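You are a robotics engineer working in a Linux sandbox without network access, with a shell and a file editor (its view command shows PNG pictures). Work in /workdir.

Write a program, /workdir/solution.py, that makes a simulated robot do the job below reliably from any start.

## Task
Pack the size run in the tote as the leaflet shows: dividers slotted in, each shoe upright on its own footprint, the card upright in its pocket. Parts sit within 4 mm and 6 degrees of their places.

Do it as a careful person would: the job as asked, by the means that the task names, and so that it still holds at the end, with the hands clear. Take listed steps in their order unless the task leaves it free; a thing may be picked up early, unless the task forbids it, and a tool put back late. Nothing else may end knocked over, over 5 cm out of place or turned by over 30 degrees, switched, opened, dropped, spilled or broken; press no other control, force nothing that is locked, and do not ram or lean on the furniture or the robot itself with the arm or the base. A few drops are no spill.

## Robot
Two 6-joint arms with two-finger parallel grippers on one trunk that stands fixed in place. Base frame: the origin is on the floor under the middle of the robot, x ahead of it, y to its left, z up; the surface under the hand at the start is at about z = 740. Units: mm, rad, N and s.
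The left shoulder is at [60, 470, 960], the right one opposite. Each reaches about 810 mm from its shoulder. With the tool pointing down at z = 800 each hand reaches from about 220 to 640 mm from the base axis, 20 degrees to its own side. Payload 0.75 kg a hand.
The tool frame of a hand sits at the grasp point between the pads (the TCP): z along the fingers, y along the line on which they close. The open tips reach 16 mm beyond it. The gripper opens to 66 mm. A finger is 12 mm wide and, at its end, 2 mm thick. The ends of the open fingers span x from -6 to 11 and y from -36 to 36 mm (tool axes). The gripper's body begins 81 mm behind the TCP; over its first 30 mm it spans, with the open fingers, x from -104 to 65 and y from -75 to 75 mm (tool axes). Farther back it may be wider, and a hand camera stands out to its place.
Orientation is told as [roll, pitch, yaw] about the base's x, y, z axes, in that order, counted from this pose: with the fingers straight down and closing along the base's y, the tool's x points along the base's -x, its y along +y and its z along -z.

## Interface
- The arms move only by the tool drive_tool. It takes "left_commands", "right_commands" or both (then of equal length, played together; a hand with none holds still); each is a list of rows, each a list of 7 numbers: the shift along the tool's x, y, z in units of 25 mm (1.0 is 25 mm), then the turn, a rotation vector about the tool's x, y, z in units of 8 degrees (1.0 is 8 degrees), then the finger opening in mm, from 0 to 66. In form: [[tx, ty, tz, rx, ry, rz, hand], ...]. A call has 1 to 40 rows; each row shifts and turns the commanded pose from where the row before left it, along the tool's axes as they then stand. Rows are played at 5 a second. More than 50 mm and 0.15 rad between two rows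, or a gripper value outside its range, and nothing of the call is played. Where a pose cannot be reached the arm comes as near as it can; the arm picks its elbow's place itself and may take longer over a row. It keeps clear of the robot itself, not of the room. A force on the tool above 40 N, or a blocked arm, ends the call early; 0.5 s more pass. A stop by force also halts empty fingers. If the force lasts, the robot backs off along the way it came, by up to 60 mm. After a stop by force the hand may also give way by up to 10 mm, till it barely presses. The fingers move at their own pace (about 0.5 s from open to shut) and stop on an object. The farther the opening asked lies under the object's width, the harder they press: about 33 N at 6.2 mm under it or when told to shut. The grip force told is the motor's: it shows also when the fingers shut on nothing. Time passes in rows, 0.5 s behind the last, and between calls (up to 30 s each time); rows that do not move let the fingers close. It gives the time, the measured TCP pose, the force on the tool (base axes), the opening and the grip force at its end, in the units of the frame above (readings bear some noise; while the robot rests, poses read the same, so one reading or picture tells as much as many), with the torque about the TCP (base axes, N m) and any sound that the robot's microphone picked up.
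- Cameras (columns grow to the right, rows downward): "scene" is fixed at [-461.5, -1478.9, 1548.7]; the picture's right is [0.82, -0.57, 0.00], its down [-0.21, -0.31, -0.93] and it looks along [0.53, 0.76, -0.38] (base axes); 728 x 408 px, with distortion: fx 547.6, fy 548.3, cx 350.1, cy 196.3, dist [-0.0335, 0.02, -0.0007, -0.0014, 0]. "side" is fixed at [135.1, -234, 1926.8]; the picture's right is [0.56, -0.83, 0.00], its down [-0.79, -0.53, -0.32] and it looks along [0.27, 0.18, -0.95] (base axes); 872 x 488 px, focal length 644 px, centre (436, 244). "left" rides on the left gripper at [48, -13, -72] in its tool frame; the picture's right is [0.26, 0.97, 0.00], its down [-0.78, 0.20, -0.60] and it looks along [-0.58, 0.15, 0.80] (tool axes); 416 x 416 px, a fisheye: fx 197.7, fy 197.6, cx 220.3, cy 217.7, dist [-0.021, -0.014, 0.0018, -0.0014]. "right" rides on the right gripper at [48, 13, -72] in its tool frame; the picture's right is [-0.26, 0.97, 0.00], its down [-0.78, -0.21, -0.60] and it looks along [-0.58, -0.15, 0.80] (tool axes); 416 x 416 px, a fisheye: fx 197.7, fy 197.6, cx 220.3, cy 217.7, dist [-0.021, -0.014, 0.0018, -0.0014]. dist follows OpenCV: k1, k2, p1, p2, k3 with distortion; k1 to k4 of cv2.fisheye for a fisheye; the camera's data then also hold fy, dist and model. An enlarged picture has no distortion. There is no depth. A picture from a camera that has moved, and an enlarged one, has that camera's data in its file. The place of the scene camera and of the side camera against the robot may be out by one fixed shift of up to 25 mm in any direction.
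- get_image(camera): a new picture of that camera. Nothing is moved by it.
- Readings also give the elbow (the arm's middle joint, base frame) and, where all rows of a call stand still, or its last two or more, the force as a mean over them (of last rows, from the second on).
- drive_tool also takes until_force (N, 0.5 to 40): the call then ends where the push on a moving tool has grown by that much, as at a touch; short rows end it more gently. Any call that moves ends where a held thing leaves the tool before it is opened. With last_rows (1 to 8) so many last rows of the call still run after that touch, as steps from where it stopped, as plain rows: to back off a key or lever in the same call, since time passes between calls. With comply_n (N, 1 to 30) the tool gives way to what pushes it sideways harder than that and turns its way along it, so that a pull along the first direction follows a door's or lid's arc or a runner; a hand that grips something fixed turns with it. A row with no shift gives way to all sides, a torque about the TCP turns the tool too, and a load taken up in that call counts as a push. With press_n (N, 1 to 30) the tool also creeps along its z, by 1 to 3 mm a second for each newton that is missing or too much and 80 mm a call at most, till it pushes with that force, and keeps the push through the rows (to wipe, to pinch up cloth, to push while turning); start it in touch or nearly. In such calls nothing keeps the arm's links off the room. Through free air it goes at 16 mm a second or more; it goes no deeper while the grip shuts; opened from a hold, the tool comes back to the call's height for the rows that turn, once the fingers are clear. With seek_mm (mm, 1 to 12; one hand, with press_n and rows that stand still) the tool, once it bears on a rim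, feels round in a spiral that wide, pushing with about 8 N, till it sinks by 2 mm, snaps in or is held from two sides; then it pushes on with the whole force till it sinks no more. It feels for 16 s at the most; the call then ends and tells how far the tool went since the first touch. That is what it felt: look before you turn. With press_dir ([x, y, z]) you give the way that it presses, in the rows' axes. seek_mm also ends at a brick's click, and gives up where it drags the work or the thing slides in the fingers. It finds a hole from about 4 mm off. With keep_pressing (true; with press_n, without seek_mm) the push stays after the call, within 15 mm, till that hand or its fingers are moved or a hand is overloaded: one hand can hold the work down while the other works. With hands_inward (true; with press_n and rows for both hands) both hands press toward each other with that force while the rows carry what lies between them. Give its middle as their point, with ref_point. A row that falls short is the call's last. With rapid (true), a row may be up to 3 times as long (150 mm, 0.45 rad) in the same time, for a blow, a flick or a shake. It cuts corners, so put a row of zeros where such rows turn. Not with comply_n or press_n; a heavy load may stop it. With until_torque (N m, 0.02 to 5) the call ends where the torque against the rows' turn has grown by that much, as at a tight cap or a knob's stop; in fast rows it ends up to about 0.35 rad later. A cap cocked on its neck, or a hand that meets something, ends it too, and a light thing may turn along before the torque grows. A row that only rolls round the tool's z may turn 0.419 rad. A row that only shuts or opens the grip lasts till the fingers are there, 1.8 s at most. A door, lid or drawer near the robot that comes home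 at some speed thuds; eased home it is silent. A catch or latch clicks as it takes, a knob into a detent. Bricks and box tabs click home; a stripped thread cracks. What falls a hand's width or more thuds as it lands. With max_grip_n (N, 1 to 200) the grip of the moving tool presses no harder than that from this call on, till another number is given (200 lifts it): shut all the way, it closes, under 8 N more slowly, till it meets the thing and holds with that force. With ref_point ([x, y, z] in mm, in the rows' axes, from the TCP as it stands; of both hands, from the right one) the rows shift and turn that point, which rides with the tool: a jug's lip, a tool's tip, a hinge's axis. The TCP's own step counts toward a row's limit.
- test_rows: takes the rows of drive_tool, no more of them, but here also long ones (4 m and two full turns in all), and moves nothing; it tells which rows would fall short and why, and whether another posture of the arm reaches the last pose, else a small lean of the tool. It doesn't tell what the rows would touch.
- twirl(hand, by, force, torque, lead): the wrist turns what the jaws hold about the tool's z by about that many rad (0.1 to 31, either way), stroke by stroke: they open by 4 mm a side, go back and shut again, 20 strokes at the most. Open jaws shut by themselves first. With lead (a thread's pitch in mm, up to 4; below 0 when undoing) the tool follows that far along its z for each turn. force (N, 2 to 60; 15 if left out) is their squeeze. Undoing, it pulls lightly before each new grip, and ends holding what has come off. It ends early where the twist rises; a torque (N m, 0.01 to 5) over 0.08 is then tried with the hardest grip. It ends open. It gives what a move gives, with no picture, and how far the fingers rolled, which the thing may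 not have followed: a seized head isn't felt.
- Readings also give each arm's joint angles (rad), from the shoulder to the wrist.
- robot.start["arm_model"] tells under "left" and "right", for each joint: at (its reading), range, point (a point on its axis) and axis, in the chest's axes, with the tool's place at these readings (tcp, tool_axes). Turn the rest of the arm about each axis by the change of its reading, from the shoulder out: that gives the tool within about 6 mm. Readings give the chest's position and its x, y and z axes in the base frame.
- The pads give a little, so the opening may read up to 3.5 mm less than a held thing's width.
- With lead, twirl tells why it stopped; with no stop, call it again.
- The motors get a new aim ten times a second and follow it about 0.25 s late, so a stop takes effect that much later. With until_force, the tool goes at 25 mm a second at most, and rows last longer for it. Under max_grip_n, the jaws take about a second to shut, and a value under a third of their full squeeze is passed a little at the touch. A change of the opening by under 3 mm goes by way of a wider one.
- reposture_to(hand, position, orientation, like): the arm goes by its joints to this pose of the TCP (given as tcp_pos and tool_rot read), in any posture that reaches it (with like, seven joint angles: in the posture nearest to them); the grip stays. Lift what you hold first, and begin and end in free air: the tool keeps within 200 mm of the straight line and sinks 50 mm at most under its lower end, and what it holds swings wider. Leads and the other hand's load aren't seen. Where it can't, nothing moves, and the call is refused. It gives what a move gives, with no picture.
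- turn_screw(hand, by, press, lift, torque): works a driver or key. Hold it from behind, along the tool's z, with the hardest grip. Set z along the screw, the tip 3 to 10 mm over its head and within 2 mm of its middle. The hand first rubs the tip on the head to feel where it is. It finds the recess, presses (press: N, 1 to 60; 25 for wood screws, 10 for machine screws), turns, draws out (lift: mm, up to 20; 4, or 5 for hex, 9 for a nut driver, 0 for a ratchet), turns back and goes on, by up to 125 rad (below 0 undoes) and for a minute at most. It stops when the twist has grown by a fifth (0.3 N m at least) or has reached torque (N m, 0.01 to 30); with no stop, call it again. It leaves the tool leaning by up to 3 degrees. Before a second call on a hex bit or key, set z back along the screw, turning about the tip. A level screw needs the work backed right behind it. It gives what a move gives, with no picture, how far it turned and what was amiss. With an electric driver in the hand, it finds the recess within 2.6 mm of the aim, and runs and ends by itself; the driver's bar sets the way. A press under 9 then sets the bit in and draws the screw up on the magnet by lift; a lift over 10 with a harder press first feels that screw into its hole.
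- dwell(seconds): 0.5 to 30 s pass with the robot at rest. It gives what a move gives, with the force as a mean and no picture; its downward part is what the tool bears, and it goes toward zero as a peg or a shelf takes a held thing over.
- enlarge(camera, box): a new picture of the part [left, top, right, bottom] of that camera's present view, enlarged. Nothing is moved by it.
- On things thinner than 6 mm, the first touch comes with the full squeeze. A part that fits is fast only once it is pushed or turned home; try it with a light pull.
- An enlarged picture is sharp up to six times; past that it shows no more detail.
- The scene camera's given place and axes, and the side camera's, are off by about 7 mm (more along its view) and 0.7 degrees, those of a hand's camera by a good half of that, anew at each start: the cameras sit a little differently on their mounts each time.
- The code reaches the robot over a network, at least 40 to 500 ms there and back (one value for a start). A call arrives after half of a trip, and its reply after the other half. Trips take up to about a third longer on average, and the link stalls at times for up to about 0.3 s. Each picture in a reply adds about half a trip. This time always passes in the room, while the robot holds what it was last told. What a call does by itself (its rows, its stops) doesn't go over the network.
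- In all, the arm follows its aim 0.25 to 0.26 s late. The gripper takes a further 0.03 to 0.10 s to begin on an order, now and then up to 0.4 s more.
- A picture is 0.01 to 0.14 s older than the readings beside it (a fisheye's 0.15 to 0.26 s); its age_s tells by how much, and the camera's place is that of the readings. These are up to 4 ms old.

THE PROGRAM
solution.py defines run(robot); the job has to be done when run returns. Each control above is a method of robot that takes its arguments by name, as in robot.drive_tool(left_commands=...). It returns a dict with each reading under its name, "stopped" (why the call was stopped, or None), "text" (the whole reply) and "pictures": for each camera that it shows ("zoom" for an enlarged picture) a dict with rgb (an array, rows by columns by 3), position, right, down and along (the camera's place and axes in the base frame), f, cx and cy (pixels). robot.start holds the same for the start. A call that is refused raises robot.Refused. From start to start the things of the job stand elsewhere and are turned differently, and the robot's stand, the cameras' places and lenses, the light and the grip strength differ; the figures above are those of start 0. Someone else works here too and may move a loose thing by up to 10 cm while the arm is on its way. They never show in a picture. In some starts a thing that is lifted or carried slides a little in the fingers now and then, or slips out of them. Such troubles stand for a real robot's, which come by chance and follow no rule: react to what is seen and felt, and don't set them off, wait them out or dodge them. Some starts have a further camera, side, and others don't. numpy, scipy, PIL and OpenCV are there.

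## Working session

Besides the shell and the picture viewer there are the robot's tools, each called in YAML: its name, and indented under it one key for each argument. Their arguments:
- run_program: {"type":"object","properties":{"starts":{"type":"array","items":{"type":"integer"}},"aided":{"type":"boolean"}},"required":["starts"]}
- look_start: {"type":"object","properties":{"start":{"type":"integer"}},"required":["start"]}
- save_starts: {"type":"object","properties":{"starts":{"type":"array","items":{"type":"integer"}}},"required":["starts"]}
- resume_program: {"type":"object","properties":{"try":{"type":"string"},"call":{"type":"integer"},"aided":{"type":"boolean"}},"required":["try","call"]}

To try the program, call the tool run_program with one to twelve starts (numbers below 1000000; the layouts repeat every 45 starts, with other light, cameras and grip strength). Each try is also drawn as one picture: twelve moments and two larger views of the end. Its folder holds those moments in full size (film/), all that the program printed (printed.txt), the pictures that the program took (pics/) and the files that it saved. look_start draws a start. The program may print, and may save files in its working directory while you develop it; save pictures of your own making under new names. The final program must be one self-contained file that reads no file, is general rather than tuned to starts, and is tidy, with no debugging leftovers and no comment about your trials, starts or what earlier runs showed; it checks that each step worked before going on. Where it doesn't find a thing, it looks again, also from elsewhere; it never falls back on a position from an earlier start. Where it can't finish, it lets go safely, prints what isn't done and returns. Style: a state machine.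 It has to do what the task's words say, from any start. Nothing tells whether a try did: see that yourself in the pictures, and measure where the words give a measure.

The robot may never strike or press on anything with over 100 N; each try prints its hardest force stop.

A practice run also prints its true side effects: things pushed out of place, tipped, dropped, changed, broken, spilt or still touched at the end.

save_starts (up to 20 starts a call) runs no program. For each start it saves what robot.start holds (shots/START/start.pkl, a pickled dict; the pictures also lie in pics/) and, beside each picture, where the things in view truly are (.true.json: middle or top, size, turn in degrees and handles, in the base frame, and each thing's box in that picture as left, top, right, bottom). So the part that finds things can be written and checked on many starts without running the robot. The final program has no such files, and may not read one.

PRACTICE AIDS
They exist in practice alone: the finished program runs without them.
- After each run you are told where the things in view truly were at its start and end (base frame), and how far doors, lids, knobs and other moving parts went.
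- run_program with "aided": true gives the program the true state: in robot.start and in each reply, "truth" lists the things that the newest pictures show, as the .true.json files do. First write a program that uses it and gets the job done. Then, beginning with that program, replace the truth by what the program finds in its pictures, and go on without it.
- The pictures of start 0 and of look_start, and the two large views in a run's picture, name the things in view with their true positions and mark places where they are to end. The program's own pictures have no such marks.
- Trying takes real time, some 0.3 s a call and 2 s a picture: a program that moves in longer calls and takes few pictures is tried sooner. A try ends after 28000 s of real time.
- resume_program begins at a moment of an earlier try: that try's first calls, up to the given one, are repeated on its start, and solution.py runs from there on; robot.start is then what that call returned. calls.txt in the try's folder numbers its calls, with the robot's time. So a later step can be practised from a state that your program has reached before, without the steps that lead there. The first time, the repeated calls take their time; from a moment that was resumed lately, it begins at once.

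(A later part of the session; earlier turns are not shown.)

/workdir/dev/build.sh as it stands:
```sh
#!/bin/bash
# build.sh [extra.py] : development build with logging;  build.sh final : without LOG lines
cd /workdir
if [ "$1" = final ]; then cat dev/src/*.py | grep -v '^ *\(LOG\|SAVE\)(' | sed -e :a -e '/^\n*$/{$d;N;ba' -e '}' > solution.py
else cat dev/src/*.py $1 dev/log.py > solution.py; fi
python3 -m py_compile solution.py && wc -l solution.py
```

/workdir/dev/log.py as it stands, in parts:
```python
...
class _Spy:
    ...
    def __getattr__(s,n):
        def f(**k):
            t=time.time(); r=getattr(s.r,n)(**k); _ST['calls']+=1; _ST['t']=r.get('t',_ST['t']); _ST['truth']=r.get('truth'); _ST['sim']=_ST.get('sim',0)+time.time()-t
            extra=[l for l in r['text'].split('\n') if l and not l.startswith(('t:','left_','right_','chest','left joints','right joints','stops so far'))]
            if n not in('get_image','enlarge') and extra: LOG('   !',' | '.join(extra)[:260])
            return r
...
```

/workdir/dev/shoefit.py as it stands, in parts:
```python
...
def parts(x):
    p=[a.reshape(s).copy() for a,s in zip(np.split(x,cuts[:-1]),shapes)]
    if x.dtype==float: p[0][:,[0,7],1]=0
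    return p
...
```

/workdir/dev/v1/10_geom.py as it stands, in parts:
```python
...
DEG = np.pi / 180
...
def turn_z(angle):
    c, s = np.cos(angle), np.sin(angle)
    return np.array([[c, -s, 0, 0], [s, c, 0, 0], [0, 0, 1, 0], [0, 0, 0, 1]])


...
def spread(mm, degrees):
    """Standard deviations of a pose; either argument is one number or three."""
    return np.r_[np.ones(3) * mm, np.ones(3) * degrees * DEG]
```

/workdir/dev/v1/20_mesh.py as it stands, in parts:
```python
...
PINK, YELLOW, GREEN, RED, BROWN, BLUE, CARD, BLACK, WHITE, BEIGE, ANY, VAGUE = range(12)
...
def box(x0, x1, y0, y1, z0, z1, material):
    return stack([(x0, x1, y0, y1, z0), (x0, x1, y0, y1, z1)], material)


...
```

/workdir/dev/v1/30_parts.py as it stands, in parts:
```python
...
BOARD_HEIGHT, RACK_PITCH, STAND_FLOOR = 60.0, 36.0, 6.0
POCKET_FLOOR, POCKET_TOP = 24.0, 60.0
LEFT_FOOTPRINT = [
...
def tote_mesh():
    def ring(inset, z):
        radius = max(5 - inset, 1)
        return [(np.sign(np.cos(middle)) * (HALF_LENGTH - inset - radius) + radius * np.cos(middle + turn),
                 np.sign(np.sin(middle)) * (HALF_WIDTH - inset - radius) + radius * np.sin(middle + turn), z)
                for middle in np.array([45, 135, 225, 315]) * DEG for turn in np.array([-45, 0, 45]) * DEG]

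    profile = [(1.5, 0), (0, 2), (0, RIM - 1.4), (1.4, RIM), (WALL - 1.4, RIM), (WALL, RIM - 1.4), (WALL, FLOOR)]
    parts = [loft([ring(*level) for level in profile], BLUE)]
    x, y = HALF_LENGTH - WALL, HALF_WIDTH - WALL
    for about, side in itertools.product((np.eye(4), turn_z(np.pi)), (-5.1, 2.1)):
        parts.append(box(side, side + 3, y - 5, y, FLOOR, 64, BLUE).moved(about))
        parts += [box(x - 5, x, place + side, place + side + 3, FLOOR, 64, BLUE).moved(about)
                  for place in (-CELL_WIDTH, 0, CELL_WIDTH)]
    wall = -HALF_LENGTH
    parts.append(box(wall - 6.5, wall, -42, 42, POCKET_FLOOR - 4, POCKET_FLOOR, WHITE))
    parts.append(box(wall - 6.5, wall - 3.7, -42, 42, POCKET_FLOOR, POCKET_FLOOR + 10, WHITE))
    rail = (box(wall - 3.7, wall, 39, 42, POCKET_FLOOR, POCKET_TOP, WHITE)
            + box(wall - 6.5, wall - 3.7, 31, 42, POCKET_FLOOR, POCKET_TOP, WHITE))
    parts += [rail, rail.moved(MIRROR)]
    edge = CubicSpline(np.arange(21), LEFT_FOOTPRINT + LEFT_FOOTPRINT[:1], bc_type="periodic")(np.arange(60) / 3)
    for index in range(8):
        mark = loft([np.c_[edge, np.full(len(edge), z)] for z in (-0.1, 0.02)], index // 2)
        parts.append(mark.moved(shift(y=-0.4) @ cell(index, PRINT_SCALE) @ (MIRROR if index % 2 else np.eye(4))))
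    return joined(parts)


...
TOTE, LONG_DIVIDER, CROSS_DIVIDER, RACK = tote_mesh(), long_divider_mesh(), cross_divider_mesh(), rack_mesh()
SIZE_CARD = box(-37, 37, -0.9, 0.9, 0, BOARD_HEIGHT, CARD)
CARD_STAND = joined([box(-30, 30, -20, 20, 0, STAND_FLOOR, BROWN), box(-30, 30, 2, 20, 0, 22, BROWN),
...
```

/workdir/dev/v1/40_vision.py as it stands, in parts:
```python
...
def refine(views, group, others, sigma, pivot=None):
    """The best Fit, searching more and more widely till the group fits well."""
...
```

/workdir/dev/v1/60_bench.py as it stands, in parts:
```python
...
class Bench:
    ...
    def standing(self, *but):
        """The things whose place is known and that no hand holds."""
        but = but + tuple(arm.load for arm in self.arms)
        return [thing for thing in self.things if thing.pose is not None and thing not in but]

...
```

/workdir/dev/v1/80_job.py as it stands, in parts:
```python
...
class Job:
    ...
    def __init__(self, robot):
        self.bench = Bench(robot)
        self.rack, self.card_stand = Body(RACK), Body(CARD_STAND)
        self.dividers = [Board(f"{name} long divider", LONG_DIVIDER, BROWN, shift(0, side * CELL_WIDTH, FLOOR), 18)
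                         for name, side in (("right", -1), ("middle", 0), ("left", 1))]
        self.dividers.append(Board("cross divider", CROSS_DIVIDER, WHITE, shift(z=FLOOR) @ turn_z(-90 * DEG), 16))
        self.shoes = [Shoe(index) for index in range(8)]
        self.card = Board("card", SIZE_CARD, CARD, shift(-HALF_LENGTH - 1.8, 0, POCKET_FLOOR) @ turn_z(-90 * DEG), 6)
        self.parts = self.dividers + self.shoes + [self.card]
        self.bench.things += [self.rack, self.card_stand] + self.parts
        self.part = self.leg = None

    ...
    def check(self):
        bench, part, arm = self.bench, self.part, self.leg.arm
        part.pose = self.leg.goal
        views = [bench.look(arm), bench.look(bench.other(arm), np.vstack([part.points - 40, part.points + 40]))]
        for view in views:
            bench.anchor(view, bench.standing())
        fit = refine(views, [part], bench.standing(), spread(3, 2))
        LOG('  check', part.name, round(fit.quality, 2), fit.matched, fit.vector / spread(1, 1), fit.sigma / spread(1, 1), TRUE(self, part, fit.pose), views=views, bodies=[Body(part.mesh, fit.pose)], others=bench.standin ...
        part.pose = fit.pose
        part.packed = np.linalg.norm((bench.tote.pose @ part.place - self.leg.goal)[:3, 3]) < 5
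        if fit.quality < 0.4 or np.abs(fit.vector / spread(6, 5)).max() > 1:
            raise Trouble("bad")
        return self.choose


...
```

View /workdir/start0/pics/000_side.png

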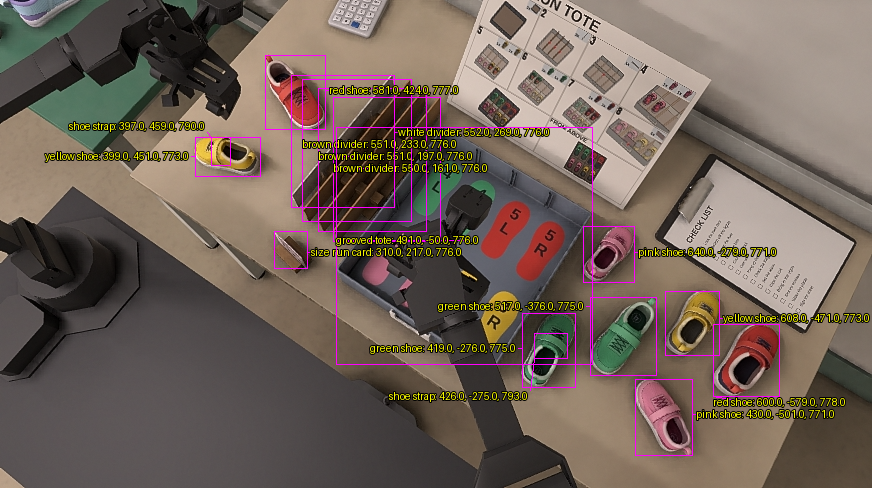

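```bash
cd /workdir && sed -n 586,625p runs/018_start4/log.txt | cut -c1-220; grep -n 'plan [0-9]\|  check\|  load\|refit\|  gap\|level\|END\| ! ' runs/017_start4/log.txt | cut -c1-260 | head -40
```

```text
674 983s plan 2.5 [left at [ 0.  0. 54.] pitch 0 roll 0 flip 0 -> [-177.    0.   24.] -90 ] 
674 983s == pick card 
677 994s   refit card 0.68 76 [-0.48  0.1  -0.86 -0.06  0.95  0.17] [v48]
679 997s     lower 28 stray 0.4 lag -0.5 [ 0.2 -1.3  2.2] 23.7 
680 998s     lower 18 stray 1.0 lag 0.3 [ 1.1 -0.9  2.6] 23.7 
681 998s     lower 9 stray 1.5 lag -0.3 [ 0.3 -1.6  2.3] 23.7 
682 999s     lower 0 stray 0.7 lag 0.3 [ 0.2 -0.2  2.1] 23.7 
682 999s     settle 0.7 0.3 
683 1001s   gap 0.2 1.8 
684 1003s   gap 0.2 
684 1003s == carry card 
689 1016s     anchor 0.57 81 [-1.27 -0.52 -1.76 -0.04 -0.03  0.15] 
689 1016s     anchor 0.41 133 [ 1.53 -0.5  -0.48  0.06 -0.12  0.06] 
689 1016s   load card 0.7 104 [-0.73  2.3  -2.15 -0.1   0.22 -0.39] [0.15 0.1  0.15 0.09 0.27 0.22] est [-176.5   -0.   122.2] -90.6 0.1 true [-176.5   -1.   125. ] 89.0 0 [v49]
689 1016s == pocket card 
692 1019s     anchor 0.51 57 [-0.71 -1.43 -0.84 -0.06 -0.01 -0.01] 
692 1019s     anchor 0.35 101 [ 1.43 -0.17 -1.38 -0.01 -0.12  0.08] 
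692 1019s   load card 0.86 108 [ 0.44 -0.54  1.82  0.16 -0.08 -0.16] [0.12 0.12 0.2  0.14 0.22 0.22] est [-184.1   -1.5  111.5] -89.9 0.5 true [-184.5   -2.   113. ] 90.0 0 [v50]
693 1021s     lower 12 stray 1.2 lag -1.1 [ 0.5 -1.8  2.6] 0.2 
694 1022s     lower 5 stray 1.3 lag 0.4 [ 0.6 -2.3  2.7] 0.2 
695 1023s     lower 0 stray 1.0 lag -0.3 [ 1.4 -1.8  2.4] 0.2 
695 1023s     settle 4.1 -0.3 
696 1024s     settle 2.1 -0.6 
697 1025s     settle 0.7 -0.5 
698 1026s     lower 5 stray 1.4 lag -1.1 [-1.1  1.6  2. ] 0.2 
699 1027s     lower 0 stray 1.2 lag -0.0 [-0.9  2.9  1.8] 0.2 
700 1028s     lower 22 stray 0.7 lag 0.7 [ 1.5 -1.7  2. ] 0.2 
701 1028s     lower 15 stray 0.9 lag -0.2 [-0.2 -1.   2.8] 0.2 
702 1029s     lower 7 stray 1.3 lag 0.5 [ 1.  -0.9  3.5] 0.2 
703 1030s     lower 0 stray 1.1 lag 4.2 [-2.   3.9  8.9] 0.2 
704 1031s     lower 0 stray 1.8 lag 3.8 [ 1.  -3.6 15.8] 0.2 
704 1031s == release card 
708 1037s == check card 
710 1037s     anchor 0.66 142 [-0.77 -1.07 -0.58  0.13  0.07  0.07] 
710 1037s     anchor 0.34 99 [ 0.8   0.12 -1.91 -0.    0.05  0.23] 
710 1037s   check card 0.86 86 [-0.34  0.98  4.19  0.16  0.08 -0.24] [0.34 0.11 0.19 0.13 0.4  0.14] est [-176.4    0.3   58.2] -90.2 0.2 true [-176.5   -1.    60. ] 90.0 0 [v51]
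710 1037s == choose card 
710 1037s END real 949 sim 734 cpu 46 
37:63 155s   refit left pink shoe 0.91 216 [-0.56 -0.   -0.97  0.24  0.26 -0.  ] [v31]
38:65 158s   refit right pink shoe 0.92 234 [-0.47 -1.62 -0.46 -0.07  0.05  0.06] [v32]
40:67 160s   refit left yellow shoe 0.53 176 [-1.35 -0.42  1.17 -0.08  0.38 -0.36] [v33]
41:69 162s   refit right yellow shoe 0.53 178 [ 1.39 -0.45  1.14 -0.05 -0.97  1.94] [v34]
43:71 164s   refit left green shoe 0.71 165 [-0.87 -2.42  2.98 -0.82  0.74 -0.65] [v35]
44:73 167s   refit right green shoe 0.68 171 [ 0.82 -3.19  0.41  0.45 -0.45  0.77] [v36]
46:75 169s   refit left red shoe 0.93 253 [ 0.25  1.27  2.54  0.36 -0.22 -0.01] [v37]
47:77 171s   refit right red shoe 0.93 366 [-0.1  -0.35  2.13 -0.36 -0.03  0.55] [v38]
51:77 171s plan 5.55 [left at [-14.   0.  42.] pitch 30 roll 0 flip 1 -> [-85. 120. 190.] -120 [right at [26.  0. 42.] pitch -40 roll 0 flip 1 -> [  0. -81.   4.] 180 ]] 
53:79 180s   refit right long divider 0.68 264 [ 0.82 -0.44 -0.76 -0.04  0.05  0.01] [v39]
60:86 187s   gap 1.7 3.000000000000021 
61:87 190s   gap 1.7 
65:92 205s   load right long divider 0.94 152 [-0.44 -0.57  0.24  0.39 -0.32 -0.39] [0.17 0.07 0.26 0.11 0.14 0.06] est [-85.  120.5 221.4] -120.6 0.7 true [-84.5 120.  221. ] -120.0 0 [v40]
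68:97 213s   gap 1.8 1.7 
72:105 228s   load right long divider 0.93 173 [ 1.31 -0.76 -0.64  0.33  0.18 -0.65] [0.24 0.16 0.22 0.16 0.12 0.1 ] est [ -1.8 -80.5 119.6] 179.6 0.5 true [ -1.5 -81.  119. ] 180.0 0 [v41]
78:110 232s   load right long divider 0.91 176 [ 0.15  0.53 -1.05  0.04 -0.04  0.06] [0.23 0.15 0.21 0.15 0.12 0.1 ] est [  2.2 -80.7 112. ] -179.8 2.0 true [  2.5 -81.  112. ] -180.0 2 [v42]
82:114 236s   level [-0.1 -0.8  2.6] est [ -0.6 -82.7  96.6] 179.9 0.7 true [ -0.5 -82.   97. ] -180.0 1 
96:128 250s   check right long divider 0.99 205 [ 0.18  0.23 -0.2   0.26 -0.15 -0.09] [0.37 0.12 0.19 0.12 0.12 0.07] est [ -0.1 -81.1  33.8] 179.9 0.3 true [  0.5 -81.   34. ] 180.0 0 [v43]
99:128 250s plan 3.12 [left at [-14.   0.  42.] pitch 30 roll 0 flip 0 -> [0. 0. 4.] 0 ] 
101:131 258s   refit middle long divider 0.54 125 [-0.41  1.18 -0.66  0.28 -0.17 -0.36] [v44]
108:138 266s   gap 1.7 3.000000000000021 
109:139 268s   gap 1.7 
113:144 277s   load middle long divider 0.94 133 [-0.49 -1.89  0.82  0.32 -0.04 -0.57] [0.39 0.12 0.24 0.11 0.18 0.12] est [ -0.4  -0.9 119. ] -0.4 0.8 true [  0.5   0.  119. ] 0.0 1 [v45]
118:148 280s   load middle long divider 0.95 126 [ 0.29  0.23 -0.43  0.06 -0.03  0.07] [0.34 0.12 0.25 0.11 0.17 0.11] est [ -2.4   1.2 108.9] -0.1 2.5 true [ -2.5   2.  109. ] 0.0 3 [v46]
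122:152 285s   level [ 3.1 -7.9  1.4] est [ 1.2 -0.6 95.7] 0.1 1.1 true [ 1.5  0.  96. ] 0.0 1 
139:169 302s   check middle long divider 0.59 68 [ 1.21  6.62 -3.88  5.88 -0.01 -0.05] [0.85 0.52 0.39 0.52 0.28 0.08] est [ 1.2  3.5 30. ] -0.1 5.9 true [ 0.5  0.  34. ] 0.0 0 [v47]
153:169 302s END real 351 sim 315 cpu 37 
```

```bash
cd /workdir && sed -n 1,135p runs/018_start4/log.txt | cut -c1-240
```

```text
128 0s == <lambda> right long divider 
128 0s == choose right long divider 
128 0s == plan middle long divider 
128 0s plan 3.12 [left at [-14.   0.  42.] pitch 30 roll 0 flip 0 -> [0. 0. 4.] 0 ] 
128 0s == pick middle long divider 
131 258s   refit middle long divider 0.55 126 [-0.46  0.18 -0.13  0.3  -0.22 -0.39] [v0]
133 261s     lower 39 stray 1.2 lag -0.7 [ 0.8 -0.6  2.5] 23.7 
134 262s     lower 29 stray 1.0 lag 0.9 [ 1.3 -0.8  2.7] 23.7 
135 262s     lower 20 stray 0.9 lag -1.3 [ 0.6 -0.4  2.3] 23.7 
136 263s     lower 9 stray 0.4 lag 0.2 [ 0.7 -0.8  2.8] 23.7 
137 264s     lower 0 stray 0.8 lag -0.1 [ 2.4 -1.1  2.6] 23.7 
137 264s     settle 0.8 -0.1 
138 266s   gap 1.7 3.000000000000021 
139 268s   gap 1.7 
139 268s == carry middle long divider 
144 277s     anchor 0.97 277 [ 1.04  0.05 -0.04  0.06 -0.04 -0.04] 
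144 277s     anchor 0.84 347 [-0.07  0.64 -0.24 -0.03 -0.08  0.1 ] 
144 277s   load middle long divider 0.96 133 [-0.13 -1.31  0.26  0.62  0.06 -0.6 ] [0.36 0.12 0.24 0.11 0.18 0.13] est [  1.3   0.4 118.4] -0.2 1.0 true [  1.5   1.  118. ] 0.0 1 [v1]
144 277s == slot middle long divider 
146 280s     lower 5 stray 2.3 lag 4.4 [  7.2 -13.4   0.3] 1.7 
147 281s     lower 5 stray 1.6 lag -3.5 [  8.7 -17.3   0.3] 1.7 
148 282s     lower 0 stray 1.6 lag 1.3 [-0.9  1.6 -2.8] 1.7 
149 283s     lower 0 stray 1.6 lag 0.0 [  8.2 -16.3  -0.6] 1.7 
151 283s     anchor 0.91 276 [ 1.04 -0.   -0.48  0.05 -0.1   0.  ] 
151 283s     anchor 0.82 342 [-0.26  0.57 -0.3  -0.01 -0.13  0.09] 
151 283s   load middle long divider 0.96 132 [ 0.69  0.11 -0.04 -0.    0.01  0.08] [0.35 0.12 0.23 0.1  0.16 0.11] est [ -0.5  -0.7 113. ] -0.0 1.6 true [ -0.5   0.  113. ] 0.0 2 [v2]
151 283s     settle 1.9 -0.1 
152 285s     settle 2.9 -1.5 
153 286s     settle 1.2 0.8 
154 286s     lower 5 stray 2.7 lag -2.1 [ 2.2 -2.   2. ] 1.7 
155 287s     lower 0 stray 3.6 lag -5.6 [-7.6 13.3 -1. ] 1.7 
157 290s   level [-6.2 10.8  2.1] est [ 0.5  1.7 94.5] -0.2 1.1 true [ 0.5  2.  94. ] 0.0 2 
158 291s     lower 5 stray 1.7 lag 1.3 [-1.4  3.2  4. ] 1.7 
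159 292s     lower 3 stray 2.5 lag -0.1 [ 0.4 -2.5  2.8] 1.7 
160 292s     lower 0 stray 0.8 lag -0.4 [  9.1 -16.2  -2.5] 1.7 
161 293s     lower 40 stray 0.8 lag 1.9 [ 1.1 -2.3  3. ] 1.7 
162 294s     lower 33 stray 1.0 lag 0.7 [ 3.  -4.4  2.1] 1.7 
163 295s     lower 25 stray 1.1 lag 1.7 [ 3.5 -3.7  3.3] 1.7 
164 296s     lower 18 stray 1.1 lag 2.0 [-0.3  2.5  5. ] 1.7 
165 297s     lower 13 stray 1.2 lag 1.6 [-0.2 -0.8  4.2] 1.7 
166 298s     lower 7 stray 0.5 lag 1.5 [-0.6  3.7  5.1] 1.7 
167 299s     lower 0 stray 1.7 lag -0.4 [ 3.2 -4.6  7.2] 1.7 
167 299s == release middle long divider 
171 306s == check middle long divider 
173 306s     anchor 0.97 441 [ 1.28  0.11 -0.29  0.07  0.01 -0.03] 
173 306s     anchor 0.85 350 [ 0.21  0.69  0.6   0.   -0.06  0.09] 
173 306s   check middle long divider 0.79 98 [ 0.61  4.96 -3.92  4.65 -0.35 -0.05] [0.94 0.29 0.37 0.31 0.22 0.06] est [ 0.4  2.5 30. ] -0.1 4.7 true [-0.5  0.  34. ] 0.0 0 [v3]
173 306s == choose middle long divider 
173 306s == plan left long divider 
173 306s plan 2.55 [left at [-14.   0.  42.] pitch 0 roll 0 flip 0 -> [ 0. 81.  4.] 0 ] 
173 306s == pick left long divider 
176 312s   refit left long divider 0.59 177 [ 0.6   0.95 -0.63 -0.13 -0.03  0.08] [v4]
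178 315s     lower 37 stray 0.2 lag 0.2 [ 1.4 -0.7  2.6] 23.6 
179 316s     lower 28 stray 1.6 lag 1.2 [ 1.5 -0.4  3. ] 23.6 
180 317s     lower 19 stray 1.1 lag 0.1 [0.5 0.4 3.1] 23.6 
181 318s     lower 10 stray 0.4 lag -0.2 [ 1.8 -0.7  1.2] 23.6 
182 319s     lower 0 stray 0.4 lag -0.2 [ 1.5 -1.4  2.9] 23.6 
182 319s     settle 0.4 -0.2 
183 320s   gap 1.9 3.000000000000021 
184 322s   gap 1.9 
184 322s == carry left long divider 
189 328s     anchor 0.92 250 [ 0.59 -0.45  0.36 -0.05  0.07  0.03] 
189 328s     anchor 0.93 394 [-0.08 -0.29 -0.62  0.01  0.07  0.11] 
189 328s   load left long divider 0.94 173 [-0.74 -0.64 -0.05 -0.3   0.19 -0.6 ] [0.31 0.1  0.22 0.08 0.16 0.12] est [  1.   83.7 115.6] -0.3 0.4 true [  1.5  84.  116. ] 0.0 1 [v5]
189 328s == slot left long divider 
191 331s     lower 6 stray 0.7 lag -2.3 [ 3.1 -3.2  2.3] 1.9 
192 332s     lower 0 stray 2.0 lag -0.6 [ 2.5 -2.   2.8] 1.9 
194 332s     anchor 0.92 248 [ 0.32  0.09 -0.75  0.05  0.    0.02] 
194 332s     anchor 0.92 393 [-0.24  0.22 -0.85 -0.12  0.09  0.01] 
194 332s   load left long divider 0.91 163 [ 0.53  0.47 -1.16  0.05 -0.19  0.01] [0.31 0.1  0.23 0.08 0.16 0.11] est [ -0.4  82.7 111.2] 0.1 1.8 true [ -0.5  83.  111. ] 0.0 2 [v6]
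194 332s     settle 2.9 -1.8 
195 334s     settle 1.2 -4.2 
196 335s     lower 0 stray 0.8 lag 2.9 [ 2.7 -2.6  1.8] 1.9 
197 336s     lower 0 stray 0.3 lag -1.9 [ 3.5 -4.   2.3] 1.9 
199 337s   level [ 12.6 -14.   -0.3] est [ 1.8 80.9 99.2] 0.1 0.9 true [  1.5  81.  100. ] 0.0 1 
200 338s     lower 10 stray 0.5 lag 0.6 [ 12.3 -13.9  -1.6] 1.9 
201 339s     lower 5 stray 1.9 lag -1.2 [-3.   4.2  1.9] 1.9 
202 340s     lower 0 stray 0.9 lag 0.4 [0.1 0.6 2. ] 1.9 
203 341s     lower 42 stray 0.7 lag 0.2 [ 2.2 -2.4  2.1] 1.9 
204 342s     lower 34 stray 1.2 lag 0.4 [ 1.8 -1.8  2.5] 1.9 
205 343s     lower 26 stray 0.8 lag 0.6 [ 0.8 -2.3  2.5] 1.9 
206 344s     lower 18 stray 0.9 lag 0.1 [-2.7  2.6  2.7] 1.9 
207 345s     lower 9 stray 2.2 lag -0.8 [-2.9  2.6  2.4] 1.9 
208 346s     lower 0 stray 1.1 lag 2.7 [0.7 0.3 6. ] 1.9 
209 346s     lower 0 stray 0.7 lag -1.4 [ 5.8 -6.7  9.1] 1.9 
209 346s == release left long divider 
212 352s == check left long divider 
214 352s     anchor 0.94 481 [ 0.49 -0.09 -0.11 -0.11 -0.03  0.04] 
214 352s     anchor 0.96 376 [ 0.1  -0.44  0.4  -0.14 -0.07  0.05] 
214 352s   check left long divider 0.93 212 [-0.26 -0.6   0.53  0.27  0.2   0.03] [0.49 0.14 0.29 0.14 0.17 0.06] est [-0.2 80.3 34.5] 0.0 0.3 true [ 0.5 80.  34. ] 0.0 0 [v7]
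214 352s == choose left long divider 
214 352s == plan cross divider 
214 352s plan 2.8 [left at [-14.   0.  44.] pitch 20 roll 0 flip 0 -> [0. 0. 4.] -90 ] 
214 352s == pick cross divider 
217 358s   refit cross divider 0.85 175 [ 0.08  0.07 -0.43 -0.07  0.13 -0.16] [v8]
219 361s     lower 39 stray 0.6 lag -0.4 [1.7 0.  2.8] 24.1 
220 362s     lower 29 stray 0.7 lag 0.6 [ 1.4 -1.8  3.2] 24.1 
221 363s     lower 20 stray 1.1 lag -0.1 [0.6 0.2 2.3] 24.1 
222 364s     lower 10 stray 0.5 lag -0.1 [ 1.5 -0.8  3.1] 24.1 
223 364s     lower 0 stray 1.1 lag 0.1 [ 0.9 -1.1  2.7] 24.1 
223 364s     settle 1.1 0.1 
224 366s   gap 2.0 3.0000000000000195 
225 368s   gap 2.0 
225 368s == carry cross divider 
230 377s     anchor 0.94 288 [-0.53  0.15 -0.29  0.12  0.22  0.  ] 
230 377s     anchor 0.9 472 [ 0.33 -0.15 -0.55 -0.02  0.03 -0.09] 
230 377s   load cross divider 0.94 163 [ 0.12  0.55  0.17 -0.26 -0.51 -0.68] [0.22 0.11 0.22 0.09 0.16 0.13] est [  0.3  -0.4 119.4] -90.9 0.6 true [  0.5   0.  120. ] -91.0 0 [v9]
230 377s == slot cross divider 
232 380s     lower 5 stray 3.0 lag -2.2 [ 12.7 -14.4   0.4] 2.0 
233 381s     lower 0 stray 0.8 lag 1.2 [ 7.2 -7.7 -1.9] 2.0 
235 381s     anchor 0.93 307 [-0.54  0.24 -0.33  0.09  0.21  0.11] 
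235 381s     anchor 0.91 473 [ 0.27  0.02 -0.84 -0.06  0.03 -0.06] 
235 381s   load cross divider 0.9 153 [-0.23 -0.08  0.08 -0.06 -0.05  0.05] [0.22 0.11 0.22 0.09 0.16 0.12] est [ -0.    2.6 113.8] -89.8 1.9 true [ -0.5   3.  114. ] -90.0 2 [v10]
235 381s     settle 0.9 1.3 
236 383s     lower 6 stray 2.2 lag 2.9 [ 12.  -13.3   0. ] 2.0 
237 384s     lower 4 stray 1.5 lag 3.0 [ 0.3 -0.3 -1.9] 2.0 
238 385s     lower 4 stray 2.6 lag 1.9 [ 0.6 -0.1 -1.9] 2.0 
239 386s     lower 0 stray 1.1 lag 3.6 [ 5.6 -6.  -0.3] 2.0 
240 387s     lower 0 stray 1.3 lag 0.9 [ 7.6 -9.   0.8] 2.0 
242 389s   level [-1.7  2.2  1.8] est [-1.  -0.  90.7] -90.1 1.4 true [-1.5  0.  91. ] -90.0 2 
243 390s     lower 4 stray 1.6 lag 0.7 [ 13.7 -14.9  -2.5] 2.0 
244 390s     lower 0 stray 1.3 lag 0.6 [ 1.1 -0.1  2.5] 2.0 
245 391s     lower 42 stray 0.9 lag -0.4 [0.2 1.2 2.6] 2.0 
246 392s     lower 33 stray 1.5 lag 0.7 [ 1.7 -1.5  2.9] 2.0 
247 393s     lower 26 stray 1.0 lag -1.0 [-5.6  5.8  2.2] 2.0 
248 394s     lower 16 stray 0.7 lag -0.1 [0.5 0.4 2.5] 2.0 
249 395s     lower 8 stray 1.5 lag 1.7 [1.5 1.2 2.7] 2.0 
250 396s     lower 0 stray 2.4 lag -0.4 [ 6.4 -6.1  9.6] 2.0 
250 396s == release cross divider 
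253 402s == check cross divider 
255 402s     anchor 0.94 344 [-0.17  0.61 -0.72  0.03  0.21  0.11] 
255 402s     anchor 0.89 508 [ 0.06  0.14 -1.19 -0.04  0.07 -0.01] 
255 402s   check cross divider 0.89 170 [ 1.19  0.68 -0.16 -0.25 -0.25 -0.21] [0.5  0.11 0.25 0.13 0.16 0.06] est [ 0.8 -1.1 33.8] -90.2 0.4 true [ 0.5 -1.  34. ] -90.0 0 [v11]
255 402s == choose cross divider 
255 402s == plan left pink shoe 
```

```bash
cd /workdir && python3 - <<'E'
import re
p='dev/src/30_parts.py'; s=open(p).read()
s=s.replace("POCKET_FLOOR, POCKET_TOP = 24.0, 60.0","POCKET_FLOOR, POCKET_TOP = 30.0, 62.5")
s=s.replace("""    parts.append(box(wall - 6.5, wall, -42, 42, POCKET_FLOOR - 4, POCKET_FLOOR, WHITE))
    parts.append(box(wall - 6.5, wall - 3.7, -42, 42, POCKET_FLOOR, POCKET_FLOOR + 10, WHITE))
    rail = (box(wall - 3.7, wall, 39, 42, POCKET_FLOOR, POCKET_TOP, WHITE)
            + box(wall - 6.5, wall - 3.7, 31, 42, POCKET_FLOOR, POCKET_TOP, WHITE))
""","""    parts.append(box(wall - 7, wall, -42.5, 42.5, POCKET_FLOOR - 4, POCKET_FLOOR, WHITE))
    parts.append(box(wall - 7, wall - 4, -42.5, 42.5, POCKET_FLOOR, POCKET_FLOOR + 8, WHITE))
    rail = (box(wall - 4, wall, 39, 42.5, POCKET_FLOOR, POCKET_TOP, WHITE)
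            + box(wall - 7, wall - 4, 30.5, 42.5, POCKET_FLOOR, POCKET_TOP, WHITE))
""")
s=s.replace("SIZE_CARD = box(-37, 37, -0.9, 0.9,","SIZE_CARD = box(-37.5, 37.5, -0.75, 0.75,")
open(p,'w').write(s)
p='dev/src/80_job.py'; s=open(p).read()
s=s.replace("turn_z(-90 * DEG), 6)","turn_z(-90 * DEG), 10)")
s=s.replace("fit = refine(views, [part], bench.standing(), spread(3, 2))","fit = refine(views, [part], bench.standing(), spread(3, 2) if isinstance(part, Shoe) else spread((1, 1, 3), (0.3, 1, 0.3)))")
open(p,'w').write(s)
p='dev/log.py'; s=open(p).read()
s=s.replace("""            extra=[l for""","""            if r.get('truth'):
                with open('truth.pkl','ab') as g: pickle.dump((_ST['calls'],_ST['t'],n,r['truth']),g)
            extra=[l for""")
open(p,'w').write(s)
E
dev/build.sh
```

```text
1554 solution.py
```

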